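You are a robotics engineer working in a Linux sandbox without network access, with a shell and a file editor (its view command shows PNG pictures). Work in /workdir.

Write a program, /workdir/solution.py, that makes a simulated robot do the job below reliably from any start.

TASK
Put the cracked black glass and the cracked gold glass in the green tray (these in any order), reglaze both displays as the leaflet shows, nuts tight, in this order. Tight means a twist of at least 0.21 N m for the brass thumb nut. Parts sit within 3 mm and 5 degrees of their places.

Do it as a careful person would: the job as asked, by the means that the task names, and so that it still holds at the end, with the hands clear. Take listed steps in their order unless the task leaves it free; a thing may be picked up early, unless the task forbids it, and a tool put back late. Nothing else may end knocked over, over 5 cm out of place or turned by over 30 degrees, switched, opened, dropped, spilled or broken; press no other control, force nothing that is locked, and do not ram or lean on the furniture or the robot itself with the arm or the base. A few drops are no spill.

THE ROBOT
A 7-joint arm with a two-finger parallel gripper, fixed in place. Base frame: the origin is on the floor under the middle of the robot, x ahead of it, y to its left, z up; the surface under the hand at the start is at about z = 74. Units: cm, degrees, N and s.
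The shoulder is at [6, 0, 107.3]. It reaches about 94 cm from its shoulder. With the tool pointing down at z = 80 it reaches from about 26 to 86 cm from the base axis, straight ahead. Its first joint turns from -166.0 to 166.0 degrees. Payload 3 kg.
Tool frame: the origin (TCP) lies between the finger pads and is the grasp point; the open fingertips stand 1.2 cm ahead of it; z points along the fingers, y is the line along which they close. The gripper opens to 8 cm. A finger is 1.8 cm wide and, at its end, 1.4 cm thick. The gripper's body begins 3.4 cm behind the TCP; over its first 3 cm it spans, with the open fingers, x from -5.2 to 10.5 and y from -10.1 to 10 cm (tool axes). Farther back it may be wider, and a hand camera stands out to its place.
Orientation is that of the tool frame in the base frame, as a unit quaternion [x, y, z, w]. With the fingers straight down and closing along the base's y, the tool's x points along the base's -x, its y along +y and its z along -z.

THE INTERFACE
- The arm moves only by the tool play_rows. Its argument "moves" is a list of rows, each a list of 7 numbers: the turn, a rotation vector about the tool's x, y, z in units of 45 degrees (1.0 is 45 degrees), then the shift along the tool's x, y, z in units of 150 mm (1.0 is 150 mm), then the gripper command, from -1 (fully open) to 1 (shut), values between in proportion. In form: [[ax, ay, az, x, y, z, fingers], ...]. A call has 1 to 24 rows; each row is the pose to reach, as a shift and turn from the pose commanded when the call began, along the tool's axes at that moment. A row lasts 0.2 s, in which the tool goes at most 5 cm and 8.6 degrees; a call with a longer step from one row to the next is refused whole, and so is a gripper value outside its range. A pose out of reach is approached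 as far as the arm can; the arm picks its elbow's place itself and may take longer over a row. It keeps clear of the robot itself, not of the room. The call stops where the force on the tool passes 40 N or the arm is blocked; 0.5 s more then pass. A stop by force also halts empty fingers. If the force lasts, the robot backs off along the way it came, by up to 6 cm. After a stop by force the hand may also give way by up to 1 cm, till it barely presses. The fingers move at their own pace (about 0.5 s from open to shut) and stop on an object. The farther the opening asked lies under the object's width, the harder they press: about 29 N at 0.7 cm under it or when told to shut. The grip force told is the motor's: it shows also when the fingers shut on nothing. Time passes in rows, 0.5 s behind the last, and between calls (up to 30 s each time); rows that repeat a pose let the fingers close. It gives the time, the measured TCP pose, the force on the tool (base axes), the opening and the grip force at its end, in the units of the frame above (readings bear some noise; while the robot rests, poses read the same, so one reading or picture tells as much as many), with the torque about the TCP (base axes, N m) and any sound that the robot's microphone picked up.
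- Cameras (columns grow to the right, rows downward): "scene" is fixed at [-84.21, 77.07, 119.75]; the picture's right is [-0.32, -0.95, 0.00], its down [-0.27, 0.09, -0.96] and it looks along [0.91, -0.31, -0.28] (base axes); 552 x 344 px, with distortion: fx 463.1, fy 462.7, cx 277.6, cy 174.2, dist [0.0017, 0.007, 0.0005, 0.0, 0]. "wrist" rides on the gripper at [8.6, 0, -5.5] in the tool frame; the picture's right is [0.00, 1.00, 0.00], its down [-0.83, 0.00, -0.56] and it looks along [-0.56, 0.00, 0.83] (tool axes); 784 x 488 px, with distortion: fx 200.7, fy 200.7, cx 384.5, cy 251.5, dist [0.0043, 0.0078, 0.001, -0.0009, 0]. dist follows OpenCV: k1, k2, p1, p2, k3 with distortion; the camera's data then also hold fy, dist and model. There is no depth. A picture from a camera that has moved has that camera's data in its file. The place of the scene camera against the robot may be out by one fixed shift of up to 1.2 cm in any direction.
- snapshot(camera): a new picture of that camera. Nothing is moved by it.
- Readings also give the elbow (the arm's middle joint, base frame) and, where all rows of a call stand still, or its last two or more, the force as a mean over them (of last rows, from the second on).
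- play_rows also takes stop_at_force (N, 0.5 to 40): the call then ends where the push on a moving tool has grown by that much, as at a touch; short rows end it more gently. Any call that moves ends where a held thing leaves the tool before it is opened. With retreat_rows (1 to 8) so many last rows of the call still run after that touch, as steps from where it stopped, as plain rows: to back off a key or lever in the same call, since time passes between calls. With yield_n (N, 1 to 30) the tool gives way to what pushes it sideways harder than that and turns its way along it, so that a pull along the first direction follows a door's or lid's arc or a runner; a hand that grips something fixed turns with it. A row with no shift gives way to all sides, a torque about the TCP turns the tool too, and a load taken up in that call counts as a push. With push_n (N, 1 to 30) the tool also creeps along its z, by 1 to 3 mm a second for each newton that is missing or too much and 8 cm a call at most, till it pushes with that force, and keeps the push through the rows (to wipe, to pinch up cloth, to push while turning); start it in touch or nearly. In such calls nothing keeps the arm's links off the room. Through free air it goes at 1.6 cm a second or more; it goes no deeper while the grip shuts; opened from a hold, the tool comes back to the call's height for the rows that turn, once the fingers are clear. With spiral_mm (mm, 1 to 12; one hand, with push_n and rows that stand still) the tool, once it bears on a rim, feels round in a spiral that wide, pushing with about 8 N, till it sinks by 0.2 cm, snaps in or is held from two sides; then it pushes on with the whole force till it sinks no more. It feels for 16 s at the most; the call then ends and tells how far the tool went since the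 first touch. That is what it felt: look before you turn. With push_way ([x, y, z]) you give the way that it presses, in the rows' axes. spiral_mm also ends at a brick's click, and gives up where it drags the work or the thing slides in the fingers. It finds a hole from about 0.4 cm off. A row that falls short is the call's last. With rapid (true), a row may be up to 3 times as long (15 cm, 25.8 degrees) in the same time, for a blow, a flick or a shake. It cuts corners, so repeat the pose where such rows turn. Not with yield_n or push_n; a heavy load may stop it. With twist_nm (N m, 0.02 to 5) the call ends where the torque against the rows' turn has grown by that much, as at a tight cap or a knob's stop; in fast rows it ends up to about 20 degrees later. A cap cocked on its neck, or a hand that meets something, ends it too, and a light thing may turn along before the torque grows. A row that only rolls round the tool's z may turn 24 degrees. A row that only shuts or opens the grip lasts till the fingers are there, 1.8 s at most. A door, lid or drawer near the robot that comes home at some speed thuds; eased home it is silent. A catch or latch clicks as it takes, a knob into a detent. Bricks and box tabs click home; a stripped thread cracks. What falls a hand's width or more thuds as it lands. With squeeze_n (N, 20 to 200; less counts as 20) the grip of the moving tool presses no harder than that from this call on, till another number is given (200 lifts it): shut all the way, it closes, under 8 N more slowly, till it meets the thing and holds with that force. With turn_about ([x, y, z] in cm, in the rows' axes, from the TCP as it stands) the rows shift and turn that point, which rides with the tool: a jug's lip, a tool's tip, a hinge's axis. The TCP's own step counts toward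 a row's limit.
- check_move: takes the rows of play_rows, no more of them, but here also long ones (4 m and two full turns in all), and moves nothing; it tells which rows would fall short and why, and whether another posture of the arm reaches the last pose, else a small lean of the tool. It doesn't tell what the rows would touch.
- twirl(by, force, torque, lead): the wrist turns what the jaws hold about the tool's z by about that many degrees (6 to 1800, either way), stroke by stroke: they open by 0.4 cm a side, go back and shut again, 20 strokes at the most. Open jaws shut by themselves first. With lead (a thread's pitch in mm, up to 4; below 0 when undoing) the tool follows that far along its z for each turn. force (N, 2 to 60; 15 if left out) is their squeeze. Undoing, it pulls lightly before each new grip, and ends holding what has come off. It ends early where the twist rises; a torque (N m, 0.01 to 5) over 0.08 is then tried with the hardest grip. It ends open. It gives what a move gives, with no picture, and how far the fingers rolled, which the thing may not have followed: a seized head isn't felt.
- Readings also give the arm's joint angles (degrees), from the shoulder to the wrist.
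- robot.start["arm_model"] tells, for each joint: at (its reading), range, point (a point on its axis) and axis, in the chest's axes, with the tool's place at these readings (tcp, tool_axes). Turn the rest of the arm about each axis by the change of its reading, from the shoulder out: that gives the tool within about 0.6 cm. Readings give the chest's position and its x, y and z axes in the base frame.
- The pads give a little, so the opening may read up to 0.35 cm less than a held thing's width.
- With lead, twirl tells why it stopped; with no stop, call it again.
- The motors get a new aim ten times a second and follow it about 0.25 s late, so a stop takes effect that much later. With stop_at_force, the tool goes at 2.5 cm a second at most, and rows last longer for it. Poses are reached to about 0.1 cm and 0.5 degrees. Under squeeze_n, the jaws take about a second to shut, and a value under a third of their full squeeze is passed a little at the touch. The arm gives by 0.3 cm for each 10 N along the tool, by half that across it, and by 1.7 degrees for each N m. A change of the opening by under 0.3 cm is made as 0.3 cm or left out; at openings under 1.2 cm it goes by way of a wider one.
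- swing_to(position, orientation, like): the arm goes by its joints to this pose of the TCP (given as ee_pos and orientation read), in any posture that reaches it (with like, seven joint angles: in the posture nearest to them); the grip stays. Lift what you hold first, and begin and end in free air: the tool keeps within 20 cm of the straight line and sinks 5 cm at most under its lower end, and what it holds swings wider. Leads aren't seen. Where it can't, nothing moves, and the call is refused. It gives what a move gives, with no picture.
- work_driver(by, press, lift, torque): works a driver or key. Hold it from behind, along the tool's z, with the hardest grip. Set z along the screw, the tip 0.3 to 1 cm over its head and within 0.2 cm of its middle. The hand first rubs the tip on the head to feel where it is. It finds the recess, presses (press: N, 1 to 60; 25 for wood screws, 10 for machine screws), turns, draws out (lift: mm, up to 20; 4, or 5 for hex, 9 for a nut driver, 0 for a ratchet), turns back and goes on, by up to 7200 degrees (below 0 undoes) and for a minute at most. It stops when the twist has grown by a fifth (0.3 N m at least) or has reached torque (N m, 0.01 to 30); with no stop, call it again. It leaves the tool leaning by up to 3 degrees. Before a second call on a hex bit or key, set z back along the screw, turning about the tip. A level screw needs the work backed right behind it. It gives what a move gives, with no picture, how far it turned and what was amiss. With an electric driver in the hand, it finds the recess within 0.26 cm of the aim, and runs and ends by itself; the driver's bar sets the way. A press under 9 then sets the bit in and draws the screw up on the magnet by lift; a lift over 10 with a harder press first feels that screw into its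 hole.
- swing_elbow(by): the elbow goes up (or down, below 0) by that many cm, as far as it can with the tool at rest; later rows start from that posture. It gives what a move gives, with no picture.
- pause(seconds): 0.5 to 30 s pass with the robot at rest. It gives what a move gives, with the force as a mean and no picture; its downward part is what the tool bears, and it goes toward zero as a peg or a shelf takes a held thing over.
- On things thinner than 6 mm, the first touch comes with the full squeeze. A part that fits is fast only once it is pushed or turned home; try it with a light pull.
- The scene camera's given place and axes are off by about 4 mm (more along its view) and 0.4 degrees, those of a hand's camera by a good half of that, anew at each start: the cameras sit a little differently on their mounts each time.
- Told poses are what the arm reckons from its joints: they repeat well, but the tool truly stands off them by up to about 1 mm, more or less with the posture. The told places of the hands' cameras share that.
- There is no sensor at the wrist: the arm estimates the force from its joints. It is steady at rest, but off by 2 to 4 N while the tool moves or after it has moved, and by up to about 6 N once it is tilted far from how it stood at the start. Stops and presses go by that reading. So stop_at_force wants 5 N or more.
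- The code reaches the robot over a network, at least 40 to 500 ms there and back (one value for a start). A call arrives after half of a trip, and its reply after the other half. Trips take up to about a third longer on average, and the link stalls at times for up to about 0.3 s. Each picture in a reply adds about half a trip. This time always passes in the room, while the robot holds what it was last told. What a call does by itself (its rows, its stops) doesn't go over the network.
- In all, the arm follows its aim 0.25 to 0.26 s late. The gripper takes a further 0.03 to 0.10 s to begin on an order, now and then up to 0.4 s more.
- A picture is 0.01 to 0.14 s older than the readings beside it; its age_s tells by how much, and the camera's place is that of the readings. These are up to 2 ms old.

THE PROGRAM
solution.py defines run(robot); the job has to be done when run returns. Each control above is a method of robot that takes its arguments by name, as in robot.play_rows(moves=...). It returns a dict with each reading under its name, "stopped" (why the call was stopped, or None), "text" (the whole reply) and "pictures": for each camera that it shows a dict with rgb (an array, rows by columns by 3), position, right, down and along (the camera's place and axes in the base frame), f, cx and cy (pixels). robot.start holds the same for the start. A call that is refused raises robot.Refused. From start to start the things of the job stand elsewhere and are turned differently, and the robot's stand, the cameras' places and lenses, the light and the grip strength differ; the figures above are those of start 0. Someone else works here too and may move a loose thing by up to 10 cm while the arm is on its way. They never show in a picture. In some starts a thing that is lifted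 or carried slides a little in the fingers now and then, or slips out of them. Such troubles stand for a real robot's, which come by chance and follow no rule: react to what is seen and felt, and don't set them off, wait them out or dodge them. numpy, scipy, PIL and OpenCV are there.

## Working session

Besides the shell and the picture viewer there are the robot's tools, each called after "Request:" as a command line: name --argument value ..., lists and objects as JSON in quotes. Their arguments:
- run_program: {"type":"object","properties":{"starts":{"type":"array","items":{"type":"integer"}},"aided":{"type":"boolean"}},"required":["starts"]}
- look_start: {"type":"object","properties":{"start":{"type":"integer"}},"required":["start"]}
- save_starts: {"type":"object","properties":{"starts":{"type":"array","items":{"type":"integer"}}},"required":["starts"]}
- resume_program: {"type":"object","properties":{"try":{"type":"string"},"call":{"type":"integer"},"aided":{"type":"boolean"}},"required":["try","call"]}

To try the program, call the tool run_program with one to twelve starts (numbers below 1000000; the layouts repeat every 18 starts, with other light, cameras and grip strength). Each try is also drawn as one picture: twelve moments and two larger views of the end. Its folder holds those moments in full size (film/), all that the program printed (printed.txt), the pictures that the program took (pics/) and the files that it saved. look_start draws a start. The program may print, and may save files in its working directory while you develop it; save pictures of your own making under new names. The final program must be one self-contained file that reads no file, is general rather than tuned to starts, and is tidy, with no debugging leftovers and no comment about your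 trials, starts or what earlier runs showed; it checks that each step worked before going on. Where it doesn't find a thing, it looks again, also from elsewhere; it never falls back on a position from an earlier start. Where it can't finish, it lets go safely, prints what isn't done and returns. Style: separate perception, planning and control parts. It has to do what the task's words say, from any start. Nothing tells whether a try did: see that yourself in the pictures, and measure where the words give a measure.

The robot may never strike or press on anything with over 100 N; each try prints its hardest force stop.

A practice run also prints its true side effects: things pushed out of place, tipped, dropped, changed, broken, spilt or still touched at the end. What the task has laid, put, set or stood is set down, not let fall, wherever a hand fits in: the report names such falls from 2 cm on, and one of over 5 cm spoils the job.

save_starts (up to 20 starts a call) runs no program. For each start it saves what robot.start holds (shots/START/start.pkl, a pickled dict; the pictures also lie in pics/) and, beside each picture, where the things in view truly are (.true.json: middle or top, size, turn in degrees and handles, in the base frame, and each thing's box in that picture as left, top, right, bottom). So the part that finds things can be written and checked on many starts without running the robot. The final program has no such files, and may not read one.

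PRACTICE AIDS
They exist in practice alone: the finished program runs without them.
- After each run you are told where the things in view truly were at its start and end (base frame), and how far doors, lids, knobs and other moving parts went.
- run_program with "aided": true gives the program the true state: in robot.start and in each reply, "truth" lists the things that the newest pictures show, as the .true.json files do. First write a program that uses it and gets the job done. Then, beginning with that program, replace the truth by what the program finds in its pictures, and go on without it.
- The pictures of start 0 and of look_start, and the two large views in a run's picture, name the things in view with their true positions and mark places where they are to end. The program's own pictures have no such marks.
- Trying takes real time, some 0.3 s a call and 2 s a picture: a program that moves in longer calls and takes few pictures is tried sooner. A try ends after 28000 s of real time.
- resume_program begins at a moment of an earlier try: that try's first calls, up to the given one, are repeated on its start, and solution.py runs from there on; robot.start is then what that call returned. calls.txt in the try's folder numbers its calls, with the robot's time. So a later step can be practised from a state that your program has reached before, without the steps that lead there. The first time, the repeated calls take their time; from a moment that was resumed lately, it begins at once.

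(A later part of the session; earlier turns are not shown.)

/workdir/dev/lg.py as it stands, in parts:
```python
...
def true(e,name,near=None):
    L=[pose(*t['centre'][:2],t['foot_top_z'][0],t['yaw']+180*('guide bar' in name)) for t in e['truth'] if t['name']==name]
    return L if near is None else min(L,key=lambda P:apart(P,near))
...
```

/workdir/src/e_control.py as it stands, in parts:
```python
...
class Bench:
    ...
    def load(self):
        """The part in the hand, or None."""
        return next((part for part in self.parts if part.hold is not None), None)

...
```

View /tmp/a.png

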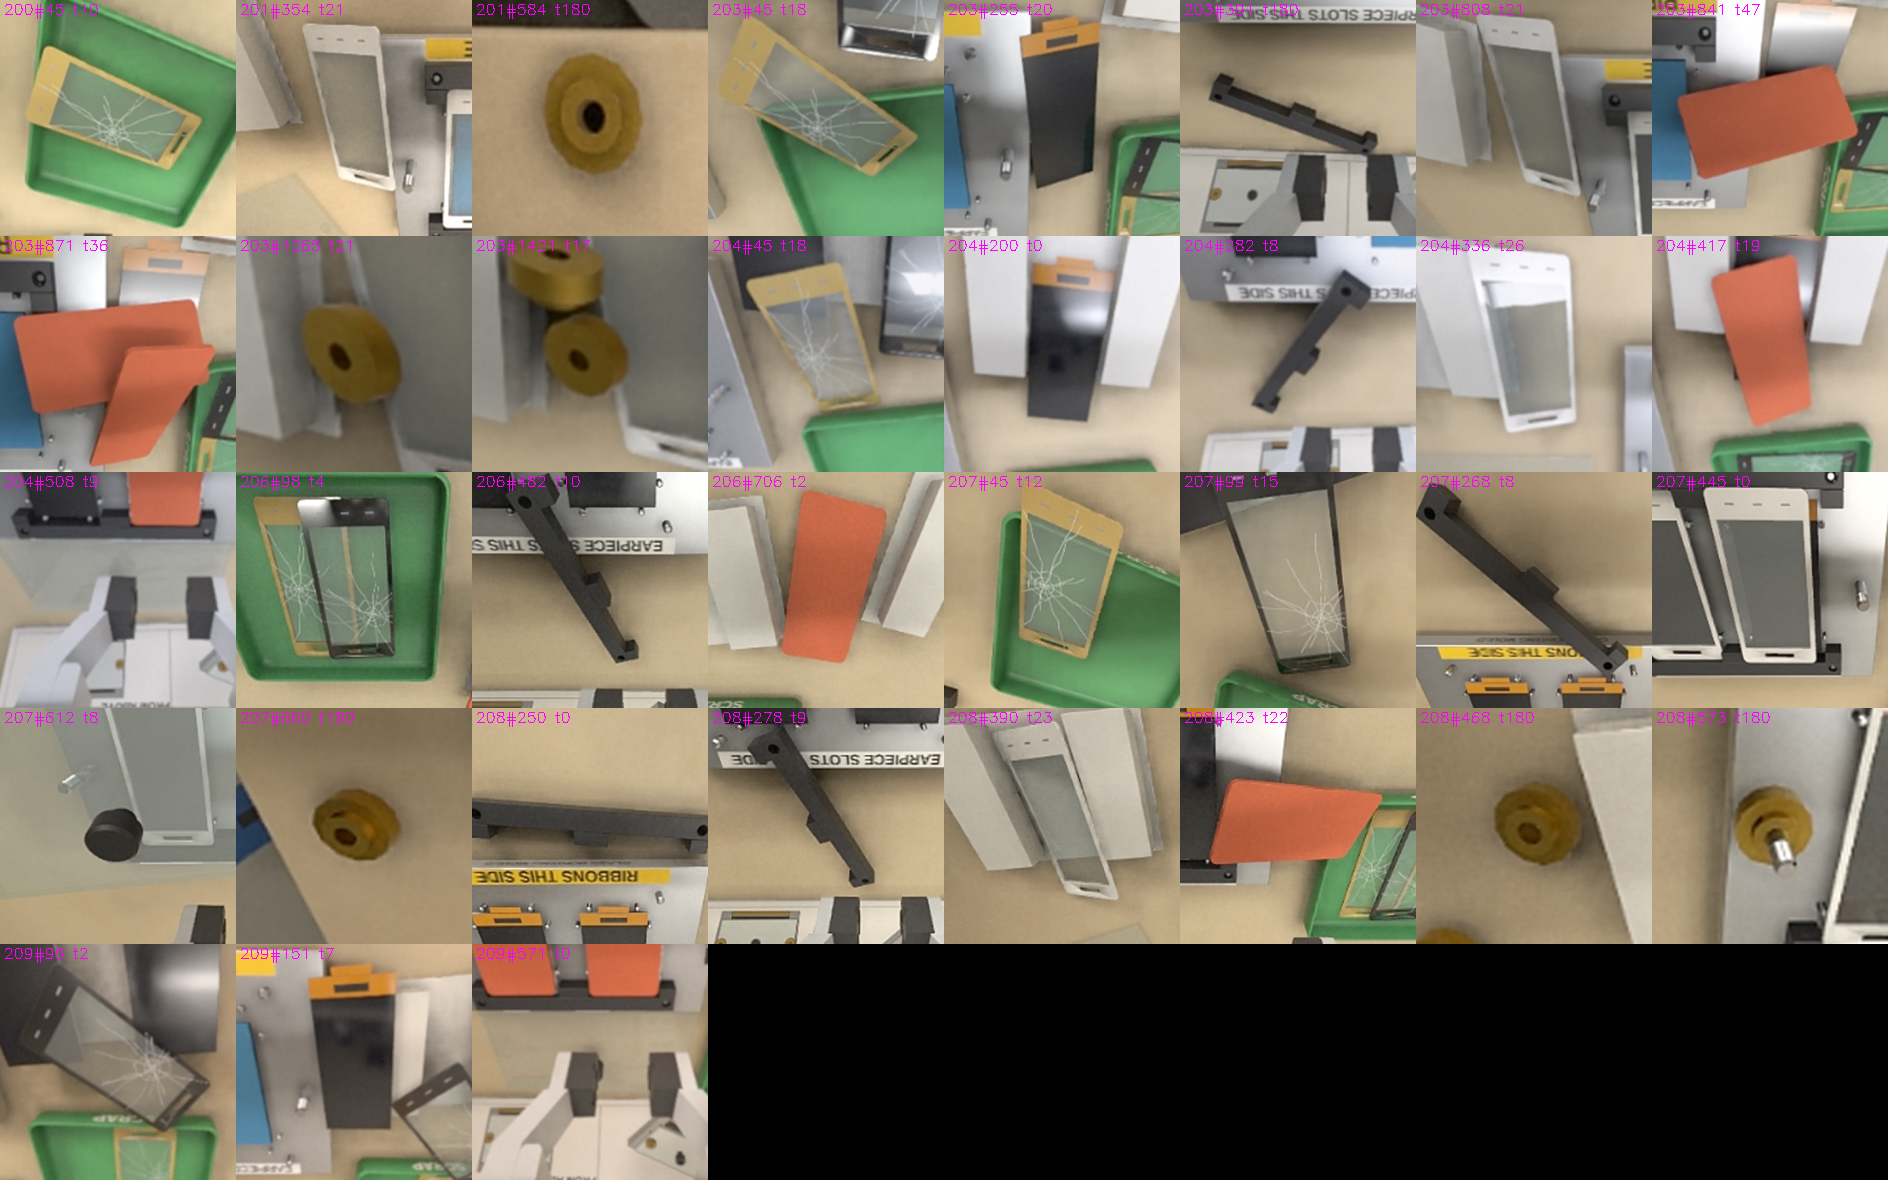

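```bash
cd /workdir && show(){ sed -n "/LET FALL #$2 /,+$3p" runs/030_start$1/trace.txt | grep -v "put_back holding=False\|locate\|same" | sed -e 's/the force on the tool changed.*F=/F=/' | cut -c1-135; echo; }; show 206 98 26; show 209 95 22; show 208 250 8; show 207 445 22; show 203 912 30; python3 - <<'E'
import json,glob
d=json.load(open(glob.glob('/workdir/shots/9/pics/*scene.true.json')[0]))
for t in (d if isinstance(d,list) else d['things']):
    if 'rest' in t['name']: print(t)
E
```

```text
  LET FALL #98 at (-25.61 8.33 2.53 y0.1 t-0.3,-0.2)
  LOOK_FOR cracked black glass #103
   found (-19.52 -9.75 0.16 y8.6 t-0.5,1.1)
   TRUTH (-25.57 8.26 -1.31 y1.0 t0.0,0.0) tilt 4
  #120 refresh      (-19.44 -9.99 -0.21 y8.2 t-0.5,0.6) m0.51 moved 0.45/0.7 err[ -8.58 -17.24]
  #122 refresh      (-19.41 -9.95 -0.18 y8.3 t-0.1,2.5) m0.47 moved 0.07/1.9 err[ -8.52 -17.23]
  grasp h-90 [ 0.  -2.  -0.8] lean 0 open 7.2
  #129 refresh      (-19.31 -9.94 0.09 y7.8 t1.6,6.9) m0.36 moved 0.29/4.8 err[ -8.45 -17.3 ]
  LOOK_FOR cracked black glass #130
   found (-28.19 -10.41 0.32 y6.6 t-1.5,2.2)
   TRUTH (-25.57 8.26 -1.31 y1.0 t0.0,0.0) tilt 4
  #141 refresh      (-28.24 -10.27 0.11 y5.5 t0.7,0.3) m0.48 moved 0.27/3.1 err[-14.99 -11.21]
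  grasp h90 [-0.   0.  -0.8] lean 0 open 7.2
  #148 refresh      (-28.44 -10.30 0.12 y5.3 t0.2,-2.7) m0.32 moved 0.20/3.0 err[-15.16 -11.09]
  LOOK_FOR cracked black glass #149
   found (-19.47 -9.73 0.12 y8.4 t-0.2,1.3)
   TRUTH (-25.57 8.26 -1.31 y1.0 t0.0,0.0) tilt 4

  LET FALL #95 at (-21.36 4.60 3.32 y66.8 t4.9,1.9)
  LOOK_FOR cracked black glass #101
   found (-22.29 3.21 0.60 y51.9 t-0.1,0.1)
   TRUTH (-22.16 3.22 0.71 y51.9 t0.0,0.0) tilt 2
  #111 refresh      (-22.24 3.16 0.68 y51.8 t-0.1,0.0) m0.57 moved 0.06/0.1 err[-0.09  0.02]
  grasp h90 [-0.    4.6  -0.08] lean 0 open 7.2
  #118 refresh      (-22.23 3.16 0.70 y51.5 t-0.2,-0.0) m0.49 moved 0.02/0.3 err[-0.09  0.  ]
  #119 STOP play<set_opening<pick: in row 3: the held thing left the tool; the commanded pose is  F=[-0.2, -0.4, 0.8] w=5.03
  LOOK_FOR cracked black glass #121
   found (-21.77 3.92 0.57 y45.4 t-0.1,0.1)
   TRUTH (-21.74 3.92 0.71 y44.9 t0.0,0.0) tilt 2
  FAILED the cracked black glass lies where the hand cannot take it
  LOOK_FOR bare display #129
   found (-16.62 -2.28 0.52 y4.3 t-0.0,0.0)

  LET FALL #250 at (-1.03 -8.33 3.07 y-1.3 t-0.1,0.3)
  LOOK_FOR black guide bar #256
   found (-2.68 -11.62 -2.02 y-4.1 t-0.0,-0.0)
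   TRUTH (-2.68 -11.57 -1.28 y176.1 t0.0,-0.0) tilt 0
  FAILED the black guide bar lies where the hand cannot take it

  LET FALL #445 at (-4.22 -0.02 5.05 y-0.1 t-0.2,-0.1)
  LOOK_FOR new white glass #450
   found (-3.57 -0.16 1.37 y-0.2 t0.3,0.1)
   TRUTH (-3.61 -0.19 1.54 y-0.1 t0.0,0.0) tilt 0
  #461 refresh      (-3.56 -0.09 1.39 y-0.3 t-0.1,0.2) m0.92 moved 0.07/0.5 err[ 0.1  -0.06]
  grasp h90 [-0.  -2.  -0.6] lean 0 open 7.2
  #468 refresh      (-3.56 -0.11 1.40 y-0.2 t-0.0,-0.2) m0.98 moved 0.02/0.5 err[-0.02 -0.05]
  #472 measure_hold (-4.12 -0.07 3.45 y0.8 t-0.4,0.1) m0.98 moved 0.02/1.0 err[ 0.02 -0.09] hold[-2.   -0.02  0.77]
  #475 measure_hold (-4.23 0.02 1.77 y0.2 t0.4,-0.0) m1.00 moved 0.01/0.1 err[0.01 0.01] hold[-1.99 -0.02  0.76]
  #481 measure_hold (-4.19 -0.03 0.79 y-0.2 t0.3,-0.0) m0.84 moved 0.02/0.0 err[-0.04 -0.02] hold[-1.98 -0.02  0.76]
  #484 check        (-4.12 -0.37 1.10 y-0.2 t-1.1,-0.0) m0.22 moved 0.47/1.4 err[-0.38  0.3 ]
  #486 check        (-4.14 -0.31 1.07 y-0.2 t-0.2,-0.4) m0.18 moved 0.41/0.6 err[ 1.18 -1.78]
  LOOK_FOR new white glass #486
   found (-2.73 28.60 0.50 y178.9 t-0.0,-0.0)
   TRUTH (4.49 0.00 0.84 y-0.1 t0.0,0.0) tilt 0
   shifted [ 0.16  0.01 -0.12]

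  LET FALL #912 at (25.05 11.08 6.50 y115.9 t-0.1,-0.1)
  LOOK_FOR clear press plate #917
   found (29.51 13.05 -1.98 y105.5 t-0.0,0.2)
   TRUTH (29.62 13.11 -0.20 y-75.1 t0.0,-0.0) tilt 0
  #928 refresh      (29.49 13.08 -2.06 y105.2 t0.0,0.0) m0.79 moved 0.07/0.2 err[-0.12  0.08]
  grasp h-90 [-0.   0.   1.5] lean 0 open 4.2
  #935 refresh      (29.48 13.09 -2.04 y105.3 t0.0,-0.1) m0.74 moved 0.04/0.1 err[-0.11  0.08]
  #940 measure_hold (-0.03 -0.03 5.73 y-179.6 t0.2,0.1) m0.62 moved 0.02/0.1 err[-0.09 -0.08] hold[-0.03  0.    2.67]
  #943 measure_hold (-0.03 0.06 3.95 y179.8 t-0.2,-0.2) m0.61 moved 0.00/0.0 err[-0.11 -0.02] hold[-0.03  0.    2.66]
  #948 STOP play<lower<_lower: in row 5: F=[0.8, 0.8, -1.5] w=2.81
  #949 SPIRAL z81.46 t1643.4 stopped in row 3: it sank and bears again, or is held from two sides; the commanded pose is now the measur
  #950 measure_hold (0.05 -0.15 2.90 y-179.5 t2.2,-4.6) m0.58 moved 0.16/3.0 err[-0.31 -0.02] hold[0.12 0.04 2.66]
  #953 measure_hold (0.06 0.06 3.96 y-179.8 t-0.1,-0.2) m0.63 moved 0.01/0.2 err[-0.15 -0.08] hold[0.11 0.04 2.66]
  #958 STOP play<lower<_lower: in row 5: F=[0.5, 1.4, 0.0] w=2.81
  #959 SPIRAL z81.56 t1663.5 stopped in row 3: it sank and bears again, or is held from two sides; the commanded pose is now the measur
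  #960 measure_hold (0.06 -0.18 3.06 y-179.5 t1.7,-3.8) m0.56 moved 0.14/2.0 err[-0.22 -0.05] hold[0.23 0.05 2.6 ]
  #963 measure_hold (0.12 0.14 3.90 y179.6 t-0.3,-0.0) m0.63 moved 0.07/0.4 err[-0.06 -0.07] hold[0.19 0.04 2.65]
  #968 STOP play<lower<_lower: in row 5: F=[0.8, -0.1, 0.1] w=2.81
  #969 SPIRAL z81.07 t1680.5 stopped in row 3: it sank and bears again, or is held from two sides; the commanded pose is now the measur
  #970 measure_hold (-0.03 -0.07 2.54 y179.8 t0.8,-7.1) m0.58 moved 0.03/0.4 err[-0.31  0.09] hold[0.21 0.04 2.64]
  #973 measure_hold (0.10 0.08 3.96 y-179.8 t0.1,-0.2) m0.61 moved 0.00/0.0 err[-0.11 -0.1 ] hold[0.21 0.04 2.64]
  #978 STOP play<lower<_lower: in row 4: F=[1.6, 0.0, -1.1] w=2.81
  #979 SPIRAL z81.56 t1696.4 stopped in row 3: it sank and bears again, or is held from two sides; the commanded pose is now the measur
  #980 measure_hold (-0.07 -0.07 3.03 y179.5 t0.5,-3.5) m0.59 moved 0.02/0.2 err[-0.24  0.02] hold[0.22 0.04 2.63]
  #983 measure_hold (0.19 0.08 3.96 y-179.8 t-0.1,-0.1) m0.64 moved 0.00/0.1 err[-0.15 -0.06] hold[0.22 0.03 2.63]
  #988 STOP play<lower<_lower: in row 4: F=[1.5, 0.8, -2.1] w=2.81
  #989 SPIRAL z81.41 t1725.2 None ['the tool went since the first touch: [-0.06, -0.25, -0.56]']

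{'name': 'display rest', 'centre': [39.5, 34.4, 75.2], 'size': [14.0, 10.0, 2.5], 'yaw': -76.0, 'tilt': 0, 'foot_top_z': [74.0, 76.5], 'box': [268, 227, 309, 255]}
```

```bash
cd /workdir && wc -l src/*.py && cat src/a_head.py src/b_parts.py
```

```text
   79 src/a_head.py
  192 src/b_parts.py
  301 src/c_perception.py
  228 src/d_planning.py
  503 src/e_control.py
  142 src/f_job.py
 1445 total
"""Scrap two cracked glasses and reglaze both displays in the bonding mould.

The file has five parts: geometry helpers, the catalogue of parts, perception,
planning and control; the job at the end ties them together.
Lengths are in cm, angles in degrees and poses are 4 x 4 matrices in the base frame.
"""
from dataclasses import dataclass, field
from functools import cached_property
from itertools import product

import cv2
import numpy as np
from scipy.ndimage import gaussian_filter1d
from scipy.optimize import least_squares
from scipy.spatial.transform import Rotation


# ============================================================================
# Geometry
# ============================================================================

def pose(x=0.0, y=0.0, z=0.0, yaw=0.0):
    """A level pose."""
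    return motion([x, y, z, 0.0, 0.0, yaw])


def motion(step):
    """The pose of a shift and a rotation vector."""
    result = np.eye(4)
    result[:3, :3] = Rotation.from_rotvec(np.radians(step[3:])).as_matrix()
    result[:3, 3] = step[:3]
    return result


def step_between(start, end):
    """The shift and rotation vector from one pose to another, in the axes of the first."""
    change = np.linalg.solve(start, end)
    return np.r_[change[:3, 3], np.degrees(Rotation.from_matrix(change[:3, :3]).as_rotvec())]


def transform(frame, points):
    return np.asarray(points, float) @ frame[:3, :3].T + frame[:3, 3]


def raised(frame, height):
    return pose(z=height) @ frame


def yaw_of(frame):
    return np.degrees(np.arctan2(frame[1, 0] - frame[0, 1], frame[0, 0] + frame[1, 1]))


def tilt_of(frame):
    return np.degrees(np.arccos(np.clip(frame[2, 2], -1.0, 1.0)))


def levelled(frame):
    return pose(*frame[:3, 3], yaw_of(frame))


def apart(first, second):
    """The distance between two poses, seen from above."""
    return float(np.hypot(*(first[:2, 3] - second[:2, 3])))


def wrap(angle, period=360.0):
    return (angle + period / 2) % period - period / 2


def box(x, y, z):
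    """The corners of a box that is given by three ranges."""
    return np.array([(a, b, c) for a in x for b in y for c in z], float)


def grid(x, y, z, spacing):
    """Points all over a level rectangle that is given by two ranges."""
    xs, ys = (np.linspace(*ends, int(np.ptp(ends) / spacing) + 2) for ends in (x, y))
    return box(xs, ys, (z,))


# ============================================================================
# Catalogue: what the parts look like
# ============================================================================
# A part's origin is the middle of its underside. Its edges are rows of
# (point, outward normal, depth of the wall under the edge, index of a tone);
# the tone is the mix of red, green and blue that is greater inside the edge.
# Its spots are rows of (point, index of a paint); a paint is a range of
# redness, of yellowness and of lightness. Its faces are the rectangles that a
# hand meets from above, each as the pose of its middle and its two half sizes.

TONES = np.array([(-.22, -.65, -.13), (.2, .3, .5), (-.7, 0, .7), (.7, 0, -.7),
                  (.7, -.7, 0), (-.7, .7, 0), (.3, 0, -1), (-1, 0, .4)], np.float32)
DARK, WHITE, BLUE, YELLOW, RED, GREEN, GOLD, TINTED = range(len(TONES))

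PAINTS = np.array([[(-.05, .05), (-.04, .065), (0, .72)], [(-.04, .045), (-.04, .055), (.85, 9)],
                   [(-.05, .05), (-.04, .055), (0, 9)], [(-1, -.06), (-1, -.02), (0, 9)],
                   [(-1, -.1), (.08, 1), (0, 9)], [(.18, .38), (.03, .15), (0, 9)],
                   [(.03, .3), (.12, .4), (0, 9)], [(.01, .13), (.1, .25), (0, 9)],
                   [(-1, 1), (-1, .125), (0, 9)],
                   [(-1, 1), (-1, 1), (.55, 9)]])
SOOT, CHALK, GREY, AZURE, GRASS, CORAL, AMBER, STRAW, NOT_AMBER, NOT_SOOT = range(len(PAINTS))


def line(start, end, z, tone, wall=0.0, trim=0.2):
    """An edge that has the inside on its left."""
    start, end = np.array(start, float), np.array(end, float)
    length = np.linalg.norm(end - start)
    along = (end - start) / length
    stations = np.linspace(trim, length - trim, max(2, round(length / 0.35)))
    return np.array([[*(start + s * along), z, along[1], -along[0], wall, tone] for s in stations])


def chain(corners, z, tone, wall=0.0, trim=0.2):
    return np.vstack([line(a, b, z, tone, wall, trim) for a, b in zip(corners, corners[1:])])


def outline(corners, z, tone, wall=0.0, trim=0.2):
    return chain(corners + corners[:1], z, tone, wall, trim)


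def rectangle(x, y, z, tone, wall=0.0, trim=0.2):
    corners = [(x[0], y[0]), (x[1], y[0]), (x[1], y[1]), (x[0], y[1])]
    return outline(corners, z, tone, wall, trim)


def circle(x, y, radius, z, tone, wall=0.0, count=16):
    angles = np.arange(count) * 2 * np.pi / count
    return np.array([[x + radius * c, y + radius * s, z, c, s, wall, tone]
                     for c, s in zip(np.cos(angles), np.sin(angles))])


def dodecagon(radius, z, tone, wall):
    corners = circle(0, 0, radius, z, tone, count=24)[1::2, :2]
    return outline(list(corners), z, tone, wall)


def spots(xs, ys, z, paint):
    return np.array([(x, y, z, paint) for x in xs for y in ys], float)


def ring(radius, z, paint):
    return np.c_[circle(0, 0, radius, z, 0, count=8)[:, :3], np.full(8, paint)]


def face(x, y, z, half_x, half_y):
    return [(pose(x, y, z), (half_x, half_y))]


def mirrored_faces(x, y, *rest):
    return [each for a in {x, -x} for b in {y, -y} for each in face(a, b, *rest)]


@dataclass
class Grip:
    span: float                   # the part's width between the fingers
    tips: float                   # height of the fingertips over its underside
    headings: tuple               # of the tool, against the part
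    offsets: tuple = (0.0,)       # of the fingers from its middle, along the heading
    rolls: tuple = (0.0,)         # of the tool; the fingers square a thick part up as they shut
    play: tuple = (0.15, 0.05, 0.3, 2, 3, 1)      # how far it may shift and turn between them


@dataclass(eq=False)
class Kind:
    name: str
    size: tuple
    edges: np.ndarray
    spots: np.ndarray
    symmetry: float = 360.0       # the turn after which it looks the same
    height: float = 0.0           # of its underside over the bench, as supplied
    count: int = 1
    grip: Grip = None
    faces: list = None
    support: list = ()            # the faces of what it is supplied on

    def __post_init__(self):
        width, length, thickness = self.size
        self.faces = self.faces or face(0, 0, thickness, width / 2, length / 2)
        self.corners = box((-width / 2, width / 2), (-length / 2, length / 2), (0, thickness))

    def displacement(self, first, second):
        """How far its corners lie apart at two poses, seen from above."""
        return np.hypot(*(transform(first, self.corners) - transform(second, self.corners))[:, :2].T).max()


BENCH_HEIGHT = 74.0               # roughly; it is measured on the mould
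BASE_HEIGHT, REST_HEIGHT = 2.0, 2.5
BED_X, BAR_Y, STUD_X = 4.2, 6.4, 9.8
PIN_TOP, DOWEL_TOP, STUD_TOP = 0.82, 1.15, 3.65
TALLEST_PART = 3.5


def glass_edges(tone):
    return np.vstack([rectangle((-2.9, 2.9), (-6.1, 6.1), 0.2, tone, 0.2, 0.6),
                      chain([(2.55, 4.5), (2.55, -4.47), (-2.55, -4.47), (-2.55, 4.5)], 0.2, tone)])


def glass_spots(frame_paint):
    return np.vstack([spots((-2.1, -1.6, 1.6, 2.1), (-5.6, 5.5), 0.2, frame_paint),
                      spots((-1.2, 1.2), (-3, 0, 2), 0.2, GREY)])


def flat_grip(span, tips):
    return Grip(span, tips, (90, -90), (2.0, -2.0, 2.8, -2.8, 0.0, 3.7, -3.7, 4.6, -4.6))


ROLLS = (0, 4, -4, 8, -8, 12, -12)
PEDESTAL, DISPLAY_BENEATH = face(0, 0, 0, 1.5, 5), face(0, 0, 0, 2.5, 7)
LABELS = np.vstack([rectangle((-8.5, 8.5), (-8.9, -7.7), 0, YELLOW), rectangle((-8.5, 8.5), (7.7, 8.9), 0, WHITE)])

EMPTY_MOULD = Kind(
    "bonding mould", (23, 18, 0.5),
    np.vstack([LABELS, *(rectangle((x - 2.2, x + 2.2), (-5, 5), 0.5, BLUE, 0.5, 0.3) for x in (-BED_X, BED_X))]),
    spots((-BED_X, BED_X), (-3, 0, 3), 0.5, AZURE))
MOULD = Kind(
    "bonding mould", (23, 18, 0.5),
    np.vstack([LABELS, *(chain(list(side * np.array([(8.5, -8.93), (11.41, -8.93), (11.41, 8.93), (8.5, 8.93)])),
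                               0, BLUE, trim=0.3) for side in (1, -1))]),
    np.vstack([spots((-10.5, 10.5), (-8, 8), 0, GREY), spots((-7.8, 7.8), (-8.3,), 0, AMBER)]), height=BASE_HEIGHT,
    faces=(face(0, 0, 0, 11.5, 9) + mirrored_faces(BED_X, 0, 0.5, 2.2, 5)
           + mirrored_faces(STUD_X, 0, STUD_TOP, 0.4, 0.4) + mirrored_faces(7.8, 6.8, DOWEL_TOP, 0.3, 0.3)
           + [each for x, y in ((-3, 4.2), (3, 4.2), (-1.9, 5.9), (1.9, 5.9))
              for each in mirrored_faces(BED_X + x, y, PIN_TOP, 0.2, 0.2)]))
LEAFLET = Kind(
    "leaflet", (42.7, 15, 26), line((-21.3, 0), (21.3, 0), 0.3, WHITE),
    np.vstack([spots(np.linspace(-20, 20, 9), (z * 0.58,), z, CHALK) for z in (1.5, 4, 7)]),
    count=2, faces=[(motion([0, 7.3, 13, 60, 0, 0]), (21.4, 15))])
TRAY = Kind(
    "green tray", (16, 15, 2.5), rectangle((-8, 8), (-7.5, 7.5), 2.4, GREEN, 2.0, 1.2),
    spots((-6, 0, 6), (-6, 6), 1.5, GRASS), symmetry=180,
    faces=face(0, 0, 0.4, 8, 7.5) + mirrored_faces(7.85, 0, 2.5, 0.15, 7.5) + mirrored_faces(0, 7.35, 2.5, 8, 0.15))
GOLD_GLASS = Kind(
    "cracked gold glass", (5.8, 12.2, 0.2), glass_edges(YELLOW), glass_spots(STRAW),
    height=REST_HEIGHT + 0.2, grip=flat_grip(5.8, -0.8), support=DISPLAY_BENEATH)
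BLACK_GLASS = Kind(
    "cracked black glass", (5.8, 12.2, 0.2), glass_edges(DARK), glass_spots(SOOT),
    height=REST_HEIGHT + 0.2, grip=flat_grip(5.8, -0.8), support=DISPLAY_BENEATH)
DISPLAY = Kind(
    "bare display", (5.4, 11.2, 0.2),
    np.vstack([chain([(2.7, -4.45), (2.7, 5.6), (-2.7, 5.6), (-2.7, -4.45)], 0.2, DARK, 0.2),
               chain([(1.2, -5.6), (2.7, -5.6), (2.7, -4.45), (-2.7, -4.45), (-2.7, -5.6), (-1.2, -5.6)],
                     0.2, YELLOW),
               rectangle((-1.08, 1.08), (-5.15, -4.7), 0.2, BLUE, trim=0.15)]),
    np.vstack([spots((-2.2, -1.6, 1.6, 2.2), (-5.05,), 0.2, AMBER), spots((-1.5, 1.5), (-3, 4), 0.2, GREY)]),
    height=REST_HEIGHT, count=2, grip=flat_grip(5.4, -0.75), support=PEDESTAL)
BAR = Kind(
    "black guide bar", (17, 2.4, 1.45),
    outline([(-8.5, -1.2), (8.5, -1.2), (8.5, 1.2), (7.2, 1.2), (7.2, 0.2), (1.2, 0.2), (1.2, 1.2),
             (-1.2, 1.2), (-1.2, 0.2), (-7.2, 0.2), (-7.2, 1.2), (-8.5, 1.2)], 1.45, DARK, 1.45),
    np.vstack([spots(np.linspace(-7, 7, 5), (-0.5,), 1.0, SOOT), spots((-7.8, 0, 7.8), (0.6,), 1.0, SOOT),
               spots((-4.2, 4.2), (-2.8, 2.2), 0.7, NOT_SOOT), spots((-10.2, 10.2), (0,), 0.7, NOT_SOOT)]),
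    count=2, grip=Grip(2.4, 0.25, (0, 180), rolls=ROLLS))
NEW_GLASS = Kind(
    "new white glass", (5.8, 12.2, 0.2),
    np.vstack([glass_edges(WHITE), rectangle((-1.2, 1.2), (5.2, 5.55), 0.2, DARK, trim=0.15)]),
    glass_spots(CHALK), height=REST_HEIGHT, count=2, grip=flat_grip(5.8, -0.75), support=PEDESTAL)
PAD = Kind(
    "orange press pad", (5.6, 11.8, 0.4), rectangle((-2.8, 2.8), (-5.9, 5.9), 0.4, RED, 0.4, 0.6),
    spots((-2, 2), (-5, 0, 5), 0.4, CORAL),
    symmetry=180, height=REST_HEIGHT, count=2, grip=flat_grip(5.6, -0.5), support=PEDESTAL)
PLATE = Kind(
    "clear press plate", (22, 13.2, 3.5),
    np.vstack([rectangle((-11, 11), (-6.6, 6.6), 0.8, TINTED), circle(0, 0, 1.38, 3.4, DARK, 1.6, 32)]),
    ring(0.7, 3.0, SOOT), symmetry=180,
    grip=Grip(2.8, 1.5, (90, -90, 60, -60, 120, -120), play=(0.1, 0.008, 0.3, 1, 2, 4)),
    faces=face(0, 0, 0.8, 11, 6.6) + face(0, 0, 3.5, 1.4, 1.4))
NUT = Kind(
    "brass thumb nut", (3, 3, 1.5),
    np.vstack([dodecagon(1.49, 1.5, GOLD, 1.08), circle(0, 0, 0.42, 1.5, DARK, count=12)]),
    np.vstack([ring(0.95, 1.4, AMBER), ring(2.9, 0.8, NOT_AMBER)]),
    symmetry=30, count=2, grip=Grip(2.9, 0.25, range(0, 360, 15), rolls=ROLLS, play=(0.008, 0.008, 0.3, 1, 2, 4)))
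```

```bash
cd /workdir && cat src/c_perception.py
```

```text
# ============================================================================
# Perception
# ============================================================================

CLOSELY, WIDELY = (6, 4, 2.5, 1.5), (10, 6, 4, 2.5, 1.5)      # pixels that a fit searches, pass by pass


class Calibration:
    """Corrections to what a camera tells: its mount (6), focal length, centre (2) and k1."""
    SPREAD = np.array([.3, .3, .3, .3, .3, .3, .7, .7, .7, .002])

    def __init__(self):
        self.values = np.zeros(len(self.SPREAD))


def camera_pose(shot):
    axes = np.column_stack([shot["right"], shot["down"], shot["along"]])
    return motion(np.r_[shot["position"], Rotation.from_matrix(axes).as_rotvec(degrees=True)])


class Picture:
    """A picture with the camera that took it and the pixels that can be trusted."""

    def __init__(self, shot, calibration, told=None):
        self.rgb = np.asarray(shot["rgb"], np.float32)
        self.calibration = calibration
        self.lens = [shot["f"], shot.get("fy", shot["f"]), shot["cx"], shot["cy"]]
        self.distortion = list(shot.get("dist", [0.0] * 5))
        self.told = camera_pose(shot) if told is None else told
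        self.clear = np.zeros(self.rgb.shape[:2], np.uint8)
        self.clear[4:-4, 4:-4] = 1

    @property
    def camera(self):
        return self.told @ motion(self.calibration.values[:6])

    def project(self, points):
        """Pixels of points; those out of the field of view land far off the picture."""
        camera = self.camera
        local = (points - camera[:3, 3]) @ camera[:3, :3]
        depth = np.maximum(local[..., 2], 1e-3)
        x, y = np.clip(local[..., 0] / depth, -3, 3), np.clip(local[..., 1] / depth, -3, 3)
        df, dx, dy, dk = self.calibration.values[6:]
        fx, fy, cx, cy = self.lens
        k1, k2, p1, p2, k3 = self.distortion
        r2 = x * x + y * y
        radial = 1 + r2 * (k1 + dk + r2 * (k2 + r2 * k3))
        u = (fx + df) * (x * radial + 2 * p1 * x * y + p2 * (r2 + 2 * x * x)) + cx + dx - 0.5
        v = (fy + df) * (y * radial + p1 * (r2 + 2 * y * y) + 2 * p2 * x * y) + cy + dy - 0.5
        return np.stack([u, v], axis=-1)

    def sample(self, pixels, image=None, mode=cv2.INTER_LINEAR):
        grid = pixels.astype(np.float32)
        return cv2.remap(self.rgb if image is None else image, grid[..., 0], grid[..., 1], mode)

    def sees(self, pixels):
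        return self.sample(np.atleast_3d(pixels.T).T.reshape(-1, 1, 2), self.clear,
                           cv2.INTER_NEAREST).reshape(pixels.shape[:-1]) > 0

    @cached_property
    def hues(self):
        """Redness, yellowness and lightness of each pixel."""
        red, green, blue = cv2.split(cv2.GaussianBlur(self.rgb, (0, 0), 0.8))
        total = red + green + blue + 30
        return np.dstack([(red - green) / total, (green - blue) / total,
                          total / np.float32(np.percentile(total[:300:4, ::4], 65))])

    def painted(self, pixels, paints):
        """Which pixels show their paint."""
        hues, ranges = self.sample(pixels, self.hues), PAINTS[paints]
        return ((hues > ranges[..., 0]) & (hues < ranges[..., 1])).all(-1)

    def cover(self, corners, margin=4):
        """Distrust the pixels behind a convex body."""
        pixels = np.clip(self.project(corners), -3000, 3000)
        hull = cv2.convexHull(pixels.astype(np.int32))
        cv2.fillConvexPoly(self.clear, hull, 0)
        cv2.polylines(self.clear, [hull], True, 0, 2 * margin)

    def cover_gripper(self, tool, opening):
        """Distrust the pixels behind the fingers and the hand."""
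        for side in (-1, 1):
            tip = box((-.9, .9), (opening / 2, opening / 2 + 1.5), (-.6, 1.2))
            shank = np.vstack([box((-.9, .9), (opening / 2 + 1, opening / 2 + 1.6), (-.5,)),
                               box((-1.1, 1.1), (opening / 2 + .6, opening / 2 + 2.9), (-3.4,))])
            for body in (tip, shank):
                self.cover(transform(tool, body * [1, side, 1]), 6)
        self.cover(transform(tool, box((-5, 2.6), (-10, 10), (-3.4, -5))), 6)


@dataclass
class Sighting:
    pose: np.ndarray
    support: float                # how well the pictures confirm the edges in view, from 0 to 1
    visible: float                # share of the edge points that are in view
    likeness: float               # share of the spots in view that have their paint

    @property
    def merit(self):
        return self.support * (0.5 + 0.5 * self.likeness) * min(1.0, self.visible / 0.5)


def find_edges(picture, edges, frame, reach):
    """Search along each edge's normal, `reach` pixels either way, for a step of its tone.

    Returns the edge points in view (in the part's frame), the pixels found for them, the
    normals in the picture, which of the points were found and which lie on lengthwise edges.
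    """
    points, normals = edges[:, :3].copy(), np.c_[edges[:, 3:5], np.zeros(len(edges))]
    eye = np.linalg.solve(frame, picture.camera[:, 3])[:3]
    points[:, 2] -= edges[:, 5] * (((eye - points) * normals).sum(1) > 0)
    pixels = picture.project(transform(frame, points))
    in_view = picture.sees(pixels)
    points, normals, pixels = points[in_view], normals[in_view], pixels[in_view]
    if not len(points):
        return points, pixels, pixels, np.zeros(0, bool), np.zeros(0, bool)
    along = picture.project(transform(frame, points + 0.02 * np.cross([0, 0, 1], normals))) - pixels
    along /= np.linalg.norm(along, axis=1, keepdims=True) + 1e-12
    outward = np.c_[-along[:, 1], along[:, 0]]
    offsets = np.arange(-reach - 2.5, reach + 2.6, 0.25)
    grid = pixels[:, None] + offsets[None, :, None] * outward[:, None]
    colours = sum(picture.sample(grid + k * along[:, None], mode=cv2.INTER_CUBIC) for k in (-1, 0, 1))
    profile = np.einsum("nsc,nc->ns", colours / 3, TONES[edges[in_view, 6].astype(int)])
    slope = -4 * gaussian_filter1d(profile, 2.5, axis=1, order=1)
    peaks = (slope >= np.roll(slope, 1, 1)) & (slope > np.roll(slope, -1, 1)) & (abs(offsets) <= reach)
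    merit = np.where(peaks, slope * np.exp(-0.8 * (offsets / reach) ** 2), 0)
    best, rows = merit.argmax(1).clip(1, len(offsets) - 2), np.arange(len(points))
    before, top, after = (slope[rows, best + k] for k in (-1, 0, 1))
    fraction = np.clip((after - before) / (2 * (2 * top - before - after) + 1e-9), -1, 1)
    found = pixels + (offsets[best] + 0.25 * fraction)[:, None] * outward
    return points, found, outward, peaks[rows, best] & (top > 2.0), abs(normals[:, 0]) > 0.7


def misfit(picture, frame, matches):
    """How many pixels the found edges lie off those of a part at this pose."""
    points, found, outward, valid, _ = matches
    return ((picture.project(transform(frame, points[valid])) - found[valid]) * outward[valid]).sum(1)


def judge(kind, frame, pictures):
    """How well a part at this pose explains the pictures; its sides and ends count alike."""
    agreed, sides, paints = [], [], []
    for picture in pictures:
        matches = find_edges(picture, kind.edges, frame, 1.5)
        close = matches[3].copy()
        close[matches[3]] = abs(misfit(picture, frame, matches)) < 0.9
        agreed.append(close)
        sides.append(matches[4])
        pixels = picture.project(transform(frame, kind.spots[:, :3]))[None]
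        paints.append(picture.painted(pixels, kind.spots[:, 3].astype(int))[picture.sees(pixels)])
    visible = max(map(len, agreed)) / len(kind.edges)
    agreed, sides, paints = map(np.concatenate, (agreed, sides, paints))
    shares = [agreed[group].sum() / max(group.sum(), 3) for group in (sides, ~sides)]
    return Sighting(frame, float(np.sqrt(np.prod(shares))), visible, paints.mean() if len(paints) else 0.0)


def fit(kind, guess, pictures, spread, reaches=CLOSELY, pivot=None):
    """Refine a pose on the edges.

    `spread` tells how far it may be off along and about the axes of `pivot`, or else its own.
    """
    pivot = guess if pivot is None else pivot
    spread, step, lever = np.asarray(spread, float), np.zeros(6), np.linalg.solve(pivot, guess)
    for reach in reaches:
        matches = [find_edges(p, kind.edges, pivot @ motion(step) @ lever, reach) for p in pictures]
        scale = max(0.3, reach / 4)

        def errors(trial):
            frame = pivot @ motion(trial) @ lever
            return np.concatenate([misfit(p, frame, m) for p, m in zip(pictures, matches)])

        error = errors(step)
        slopes = np.column_stack([errors(step + 1e-3 * axis) - error for axis in np.eye(6)]) / 1e-3
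        for _ in range(5):
            weighted = slopes.T / (scale ** 2 + error ** 2) / 4
            change = np.linalg.solve(weighted @ slopes + np.diag(spread ** -2),
                                     weighted @ error + step / spread ** 2)
            step, error = step - change, error - slopes @ change
    return judge(kind, pivot @ motion(step) @ lever, pictures)


def track(kind, guess, pictures, contact):
    """Fit a part that the fingers hold at the level pose `contact`; it may have slid or swung there."""
    best, bonus = fit(kind, guess, pictures, kind.grip.play, pivot=contact), 0.06
    for slide, swing in product((0, -0.5, 0.5, -1.0), (0, 5, -5, 12, -12, 22, -22)):
        if best.support > 0.8:
            break
        start = contact @ motion([0, 0, slide, 0, swing, 0]) @ np.linalg.solve(contact, guess)
        other = fit(kind, start, pictures, kind.grip.play, WIDELY, contact)
        if other.merit > best.merit + bonus:
            best, bonus = other, 0.0
    return best


def detect(kind, pictures, area, extent, heights, spread):
    """All likely places of a part in an area, at some heights over it; the best first."""
    sightings = [fit(kind, place, pictures, spread)
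                 for height in heights
                 for score, place in search(kind, pictures, area @ pose(z=height), extent, count=kind.count + 3)
                 if score > 0.12]
    sightings += [fit(kind, s.pose @ pose(yaw=180), pictures, spread)
                  for s in sightings if kind.symmetry == 360 and s.merit > 0.25]
    distinct = []
    for sighting in sorted(sightings, key=lambda s: -s.merit):
        if all(apart(sighting.pose, other.pose) > 0.8 * min(kind.size[:2]) for other in distinct):
            distinct.append(sighting)
    return distinct


def calibrate(calibration, pictures, guess):
    """Fit the wrist camera's corrections and the mould's pose to pictures from all round."""
    def apply(numbers):
        calibration.values = numbers[4:] * Calibration.SPREAD
        return guess @ pose(*numbers[:4])

    numbers = np.r_[np.zeros(4), calibration.values / Calibration.SPREAD]
    for reach in (9, 6, 4, 2.5, 1.5):
        mould = apply(numbers)
        matches = [find_edges(p, EMPTY_MOULD.edges, mould, reach) for p in pictures]

        def errors(trial):
            frame = apply(trial)
            return np.concatenate([misfit(p, frame, m) for p, m in zip(pictures, matches)] + [trial[4:]])

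        numbers = least_squares(errors, numbers, loss="soft_l1", f_scale=reach / 6, max_nfev=12).x
    return judge(EMPTY_MOULD, apply(numbers), pictures)


def search(kind, pictures, area, extent, turns=None, count=4, scale=4.0):
    """The best matches of a part that lies in the xy plane of the pose `area`.

    The pictures are redrawn as seen from above at `scale` pixels a cm, and the part's
    edges and spots are slid and turned over them, `extent` cm either way from the area's origin.
    Returns pairs of a score (at most 1) and a pose, the best first.
    """
    edges = kind.edges
    radius = max(np.hypot(*points[:, :2].T).max() for points in (edges, kind.spots))
    border = int(radius * scale) + 2
    half = (np.array(extent) * scale).astype(int)
    xs, ys = (np.arange(-h - border, h + border + 1) / scale for h in half)
    layers = edges[:, [2, 5, 6]]
    slopes = {(z, wall, tone): [slope_map(pictures, area @ pose(z=level), xs, ys, TONES[int(tone)])
                                for level in ((z, z - wall) if wall > 0.5 else (z,))]
              for z, wall, tone in np.unique(layers, axis=0)}
    paints = {(z, paint): paint_map(pictures, area @ pose(z=z), xs, ys, int(paint))
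              for z, paint in np.unique(kind.spots[:, 2:], axis=0)}
    if turns is None:
        turns = np.arange(0, kind.symmetry, min(6.0, 100 / (radius * scale)))
    columns, rows = 2 * half + 1
    best, best_turn = np.full((rows, columns), -1, np.float32), np.zeros((rows, columns))
    for turn in turns:
        turned = pose(yaw=turn)[:2, :2].T
        edge_cells, spot_cells = (np.rint(points[:, :2] @ turned * scale).astype(int) + border
                                  for points in (edges, kind.spots))
        score, across = np.zeros_like(best), {}
        for (i, j), (nx, ny), layer in zip(edge_cells, (edges[:, 3:5] @ turned).round(2), layers):
            key = (nx, ny, *layer)
            if key not in across:
                across[key] = np.max([cv2.addWeighted(x, -nx, y, -ny, 0) for x, y in slopes[key[2:]]], axis=0)
            score += across[key][j:j + rows, i:i + columns]
        likeness = sum(paints[tuple(layer)][j:j + rows, i:i + columns]
                       for (i, j), layer in zip(spot_cells, kind.spots[:, 2:])) / len(kind.spots)
        score *= (0.2 + 0.8 * likeness ** 2) / len(edges)
        best_turn[score > best] = turn
        np.maximum(best, score, out=best)
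    matches = []
    for _ in range(count):
        j, i = np.unravel_index(best.argmax(), best.shape)
        place = pose(xs[i + border], ys[j + border], 0, best_turn[j, i])
        matches.append((float(best[j, i]), area @ place))
        cv2.circle(best, (int(i), int(j)), int(0.7 * min(kind.size[:2]) * scale), -1, -1)
    return matches


def blend(pictures, plane, xs, ys, draw):
    """Merge what `draw` makes of each picture on a plane; the nearest view weighs most."""
    x, y = np.meshgrid(xs, ys)
    points = transform(plane, np.stack([x, y, np.zeros_like(x)], axis=-1))
    total, weight = 0.0, 1e-12
    for picture in pictures:
        pixels = picture.project(points)
        seen = cv2.erode(picture.sample(pixels, picture.clear, cv2.INTER_NEAREST), np.ones((3, 3)))
        nearness = seen * np.linalg.norm(points - picture.camera[:3, 3], axis=-1) ** -3
        total, weight = total + nearness * draw(picture, pixels), weight + nearness
    return (total / weight).astype(np.float32)


def slope_map(pictures, plane, xs, ys, tone):
    """The direction in which a tone rises, at each spot of a plane; shorter where it is faint."""
    def draw(picture, pixels):
        drawn = picture.sample(pixels, cv2.GaussianBlur(picture.rgb @ tone, (0, 0), 0.6))
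        drawn = cv2.GaussianBlur(drawn, (0, 0), 0.7)
        slope = np.array([cv2.Sobel(drawn, -1, 1, 0), cv2.Sobel(drawn, -1, 0, 1)]) / 8
        return slope / (np.hypot(*slope) + 4)

    return blend(pictures, plane, xs, ys, draw)


def paint_map(pictures, plane, xs, ys, paint):
    return blend(pictures, plane, xs, ys, lambda picture, pixels: picture.painted(pixels, paint))
```

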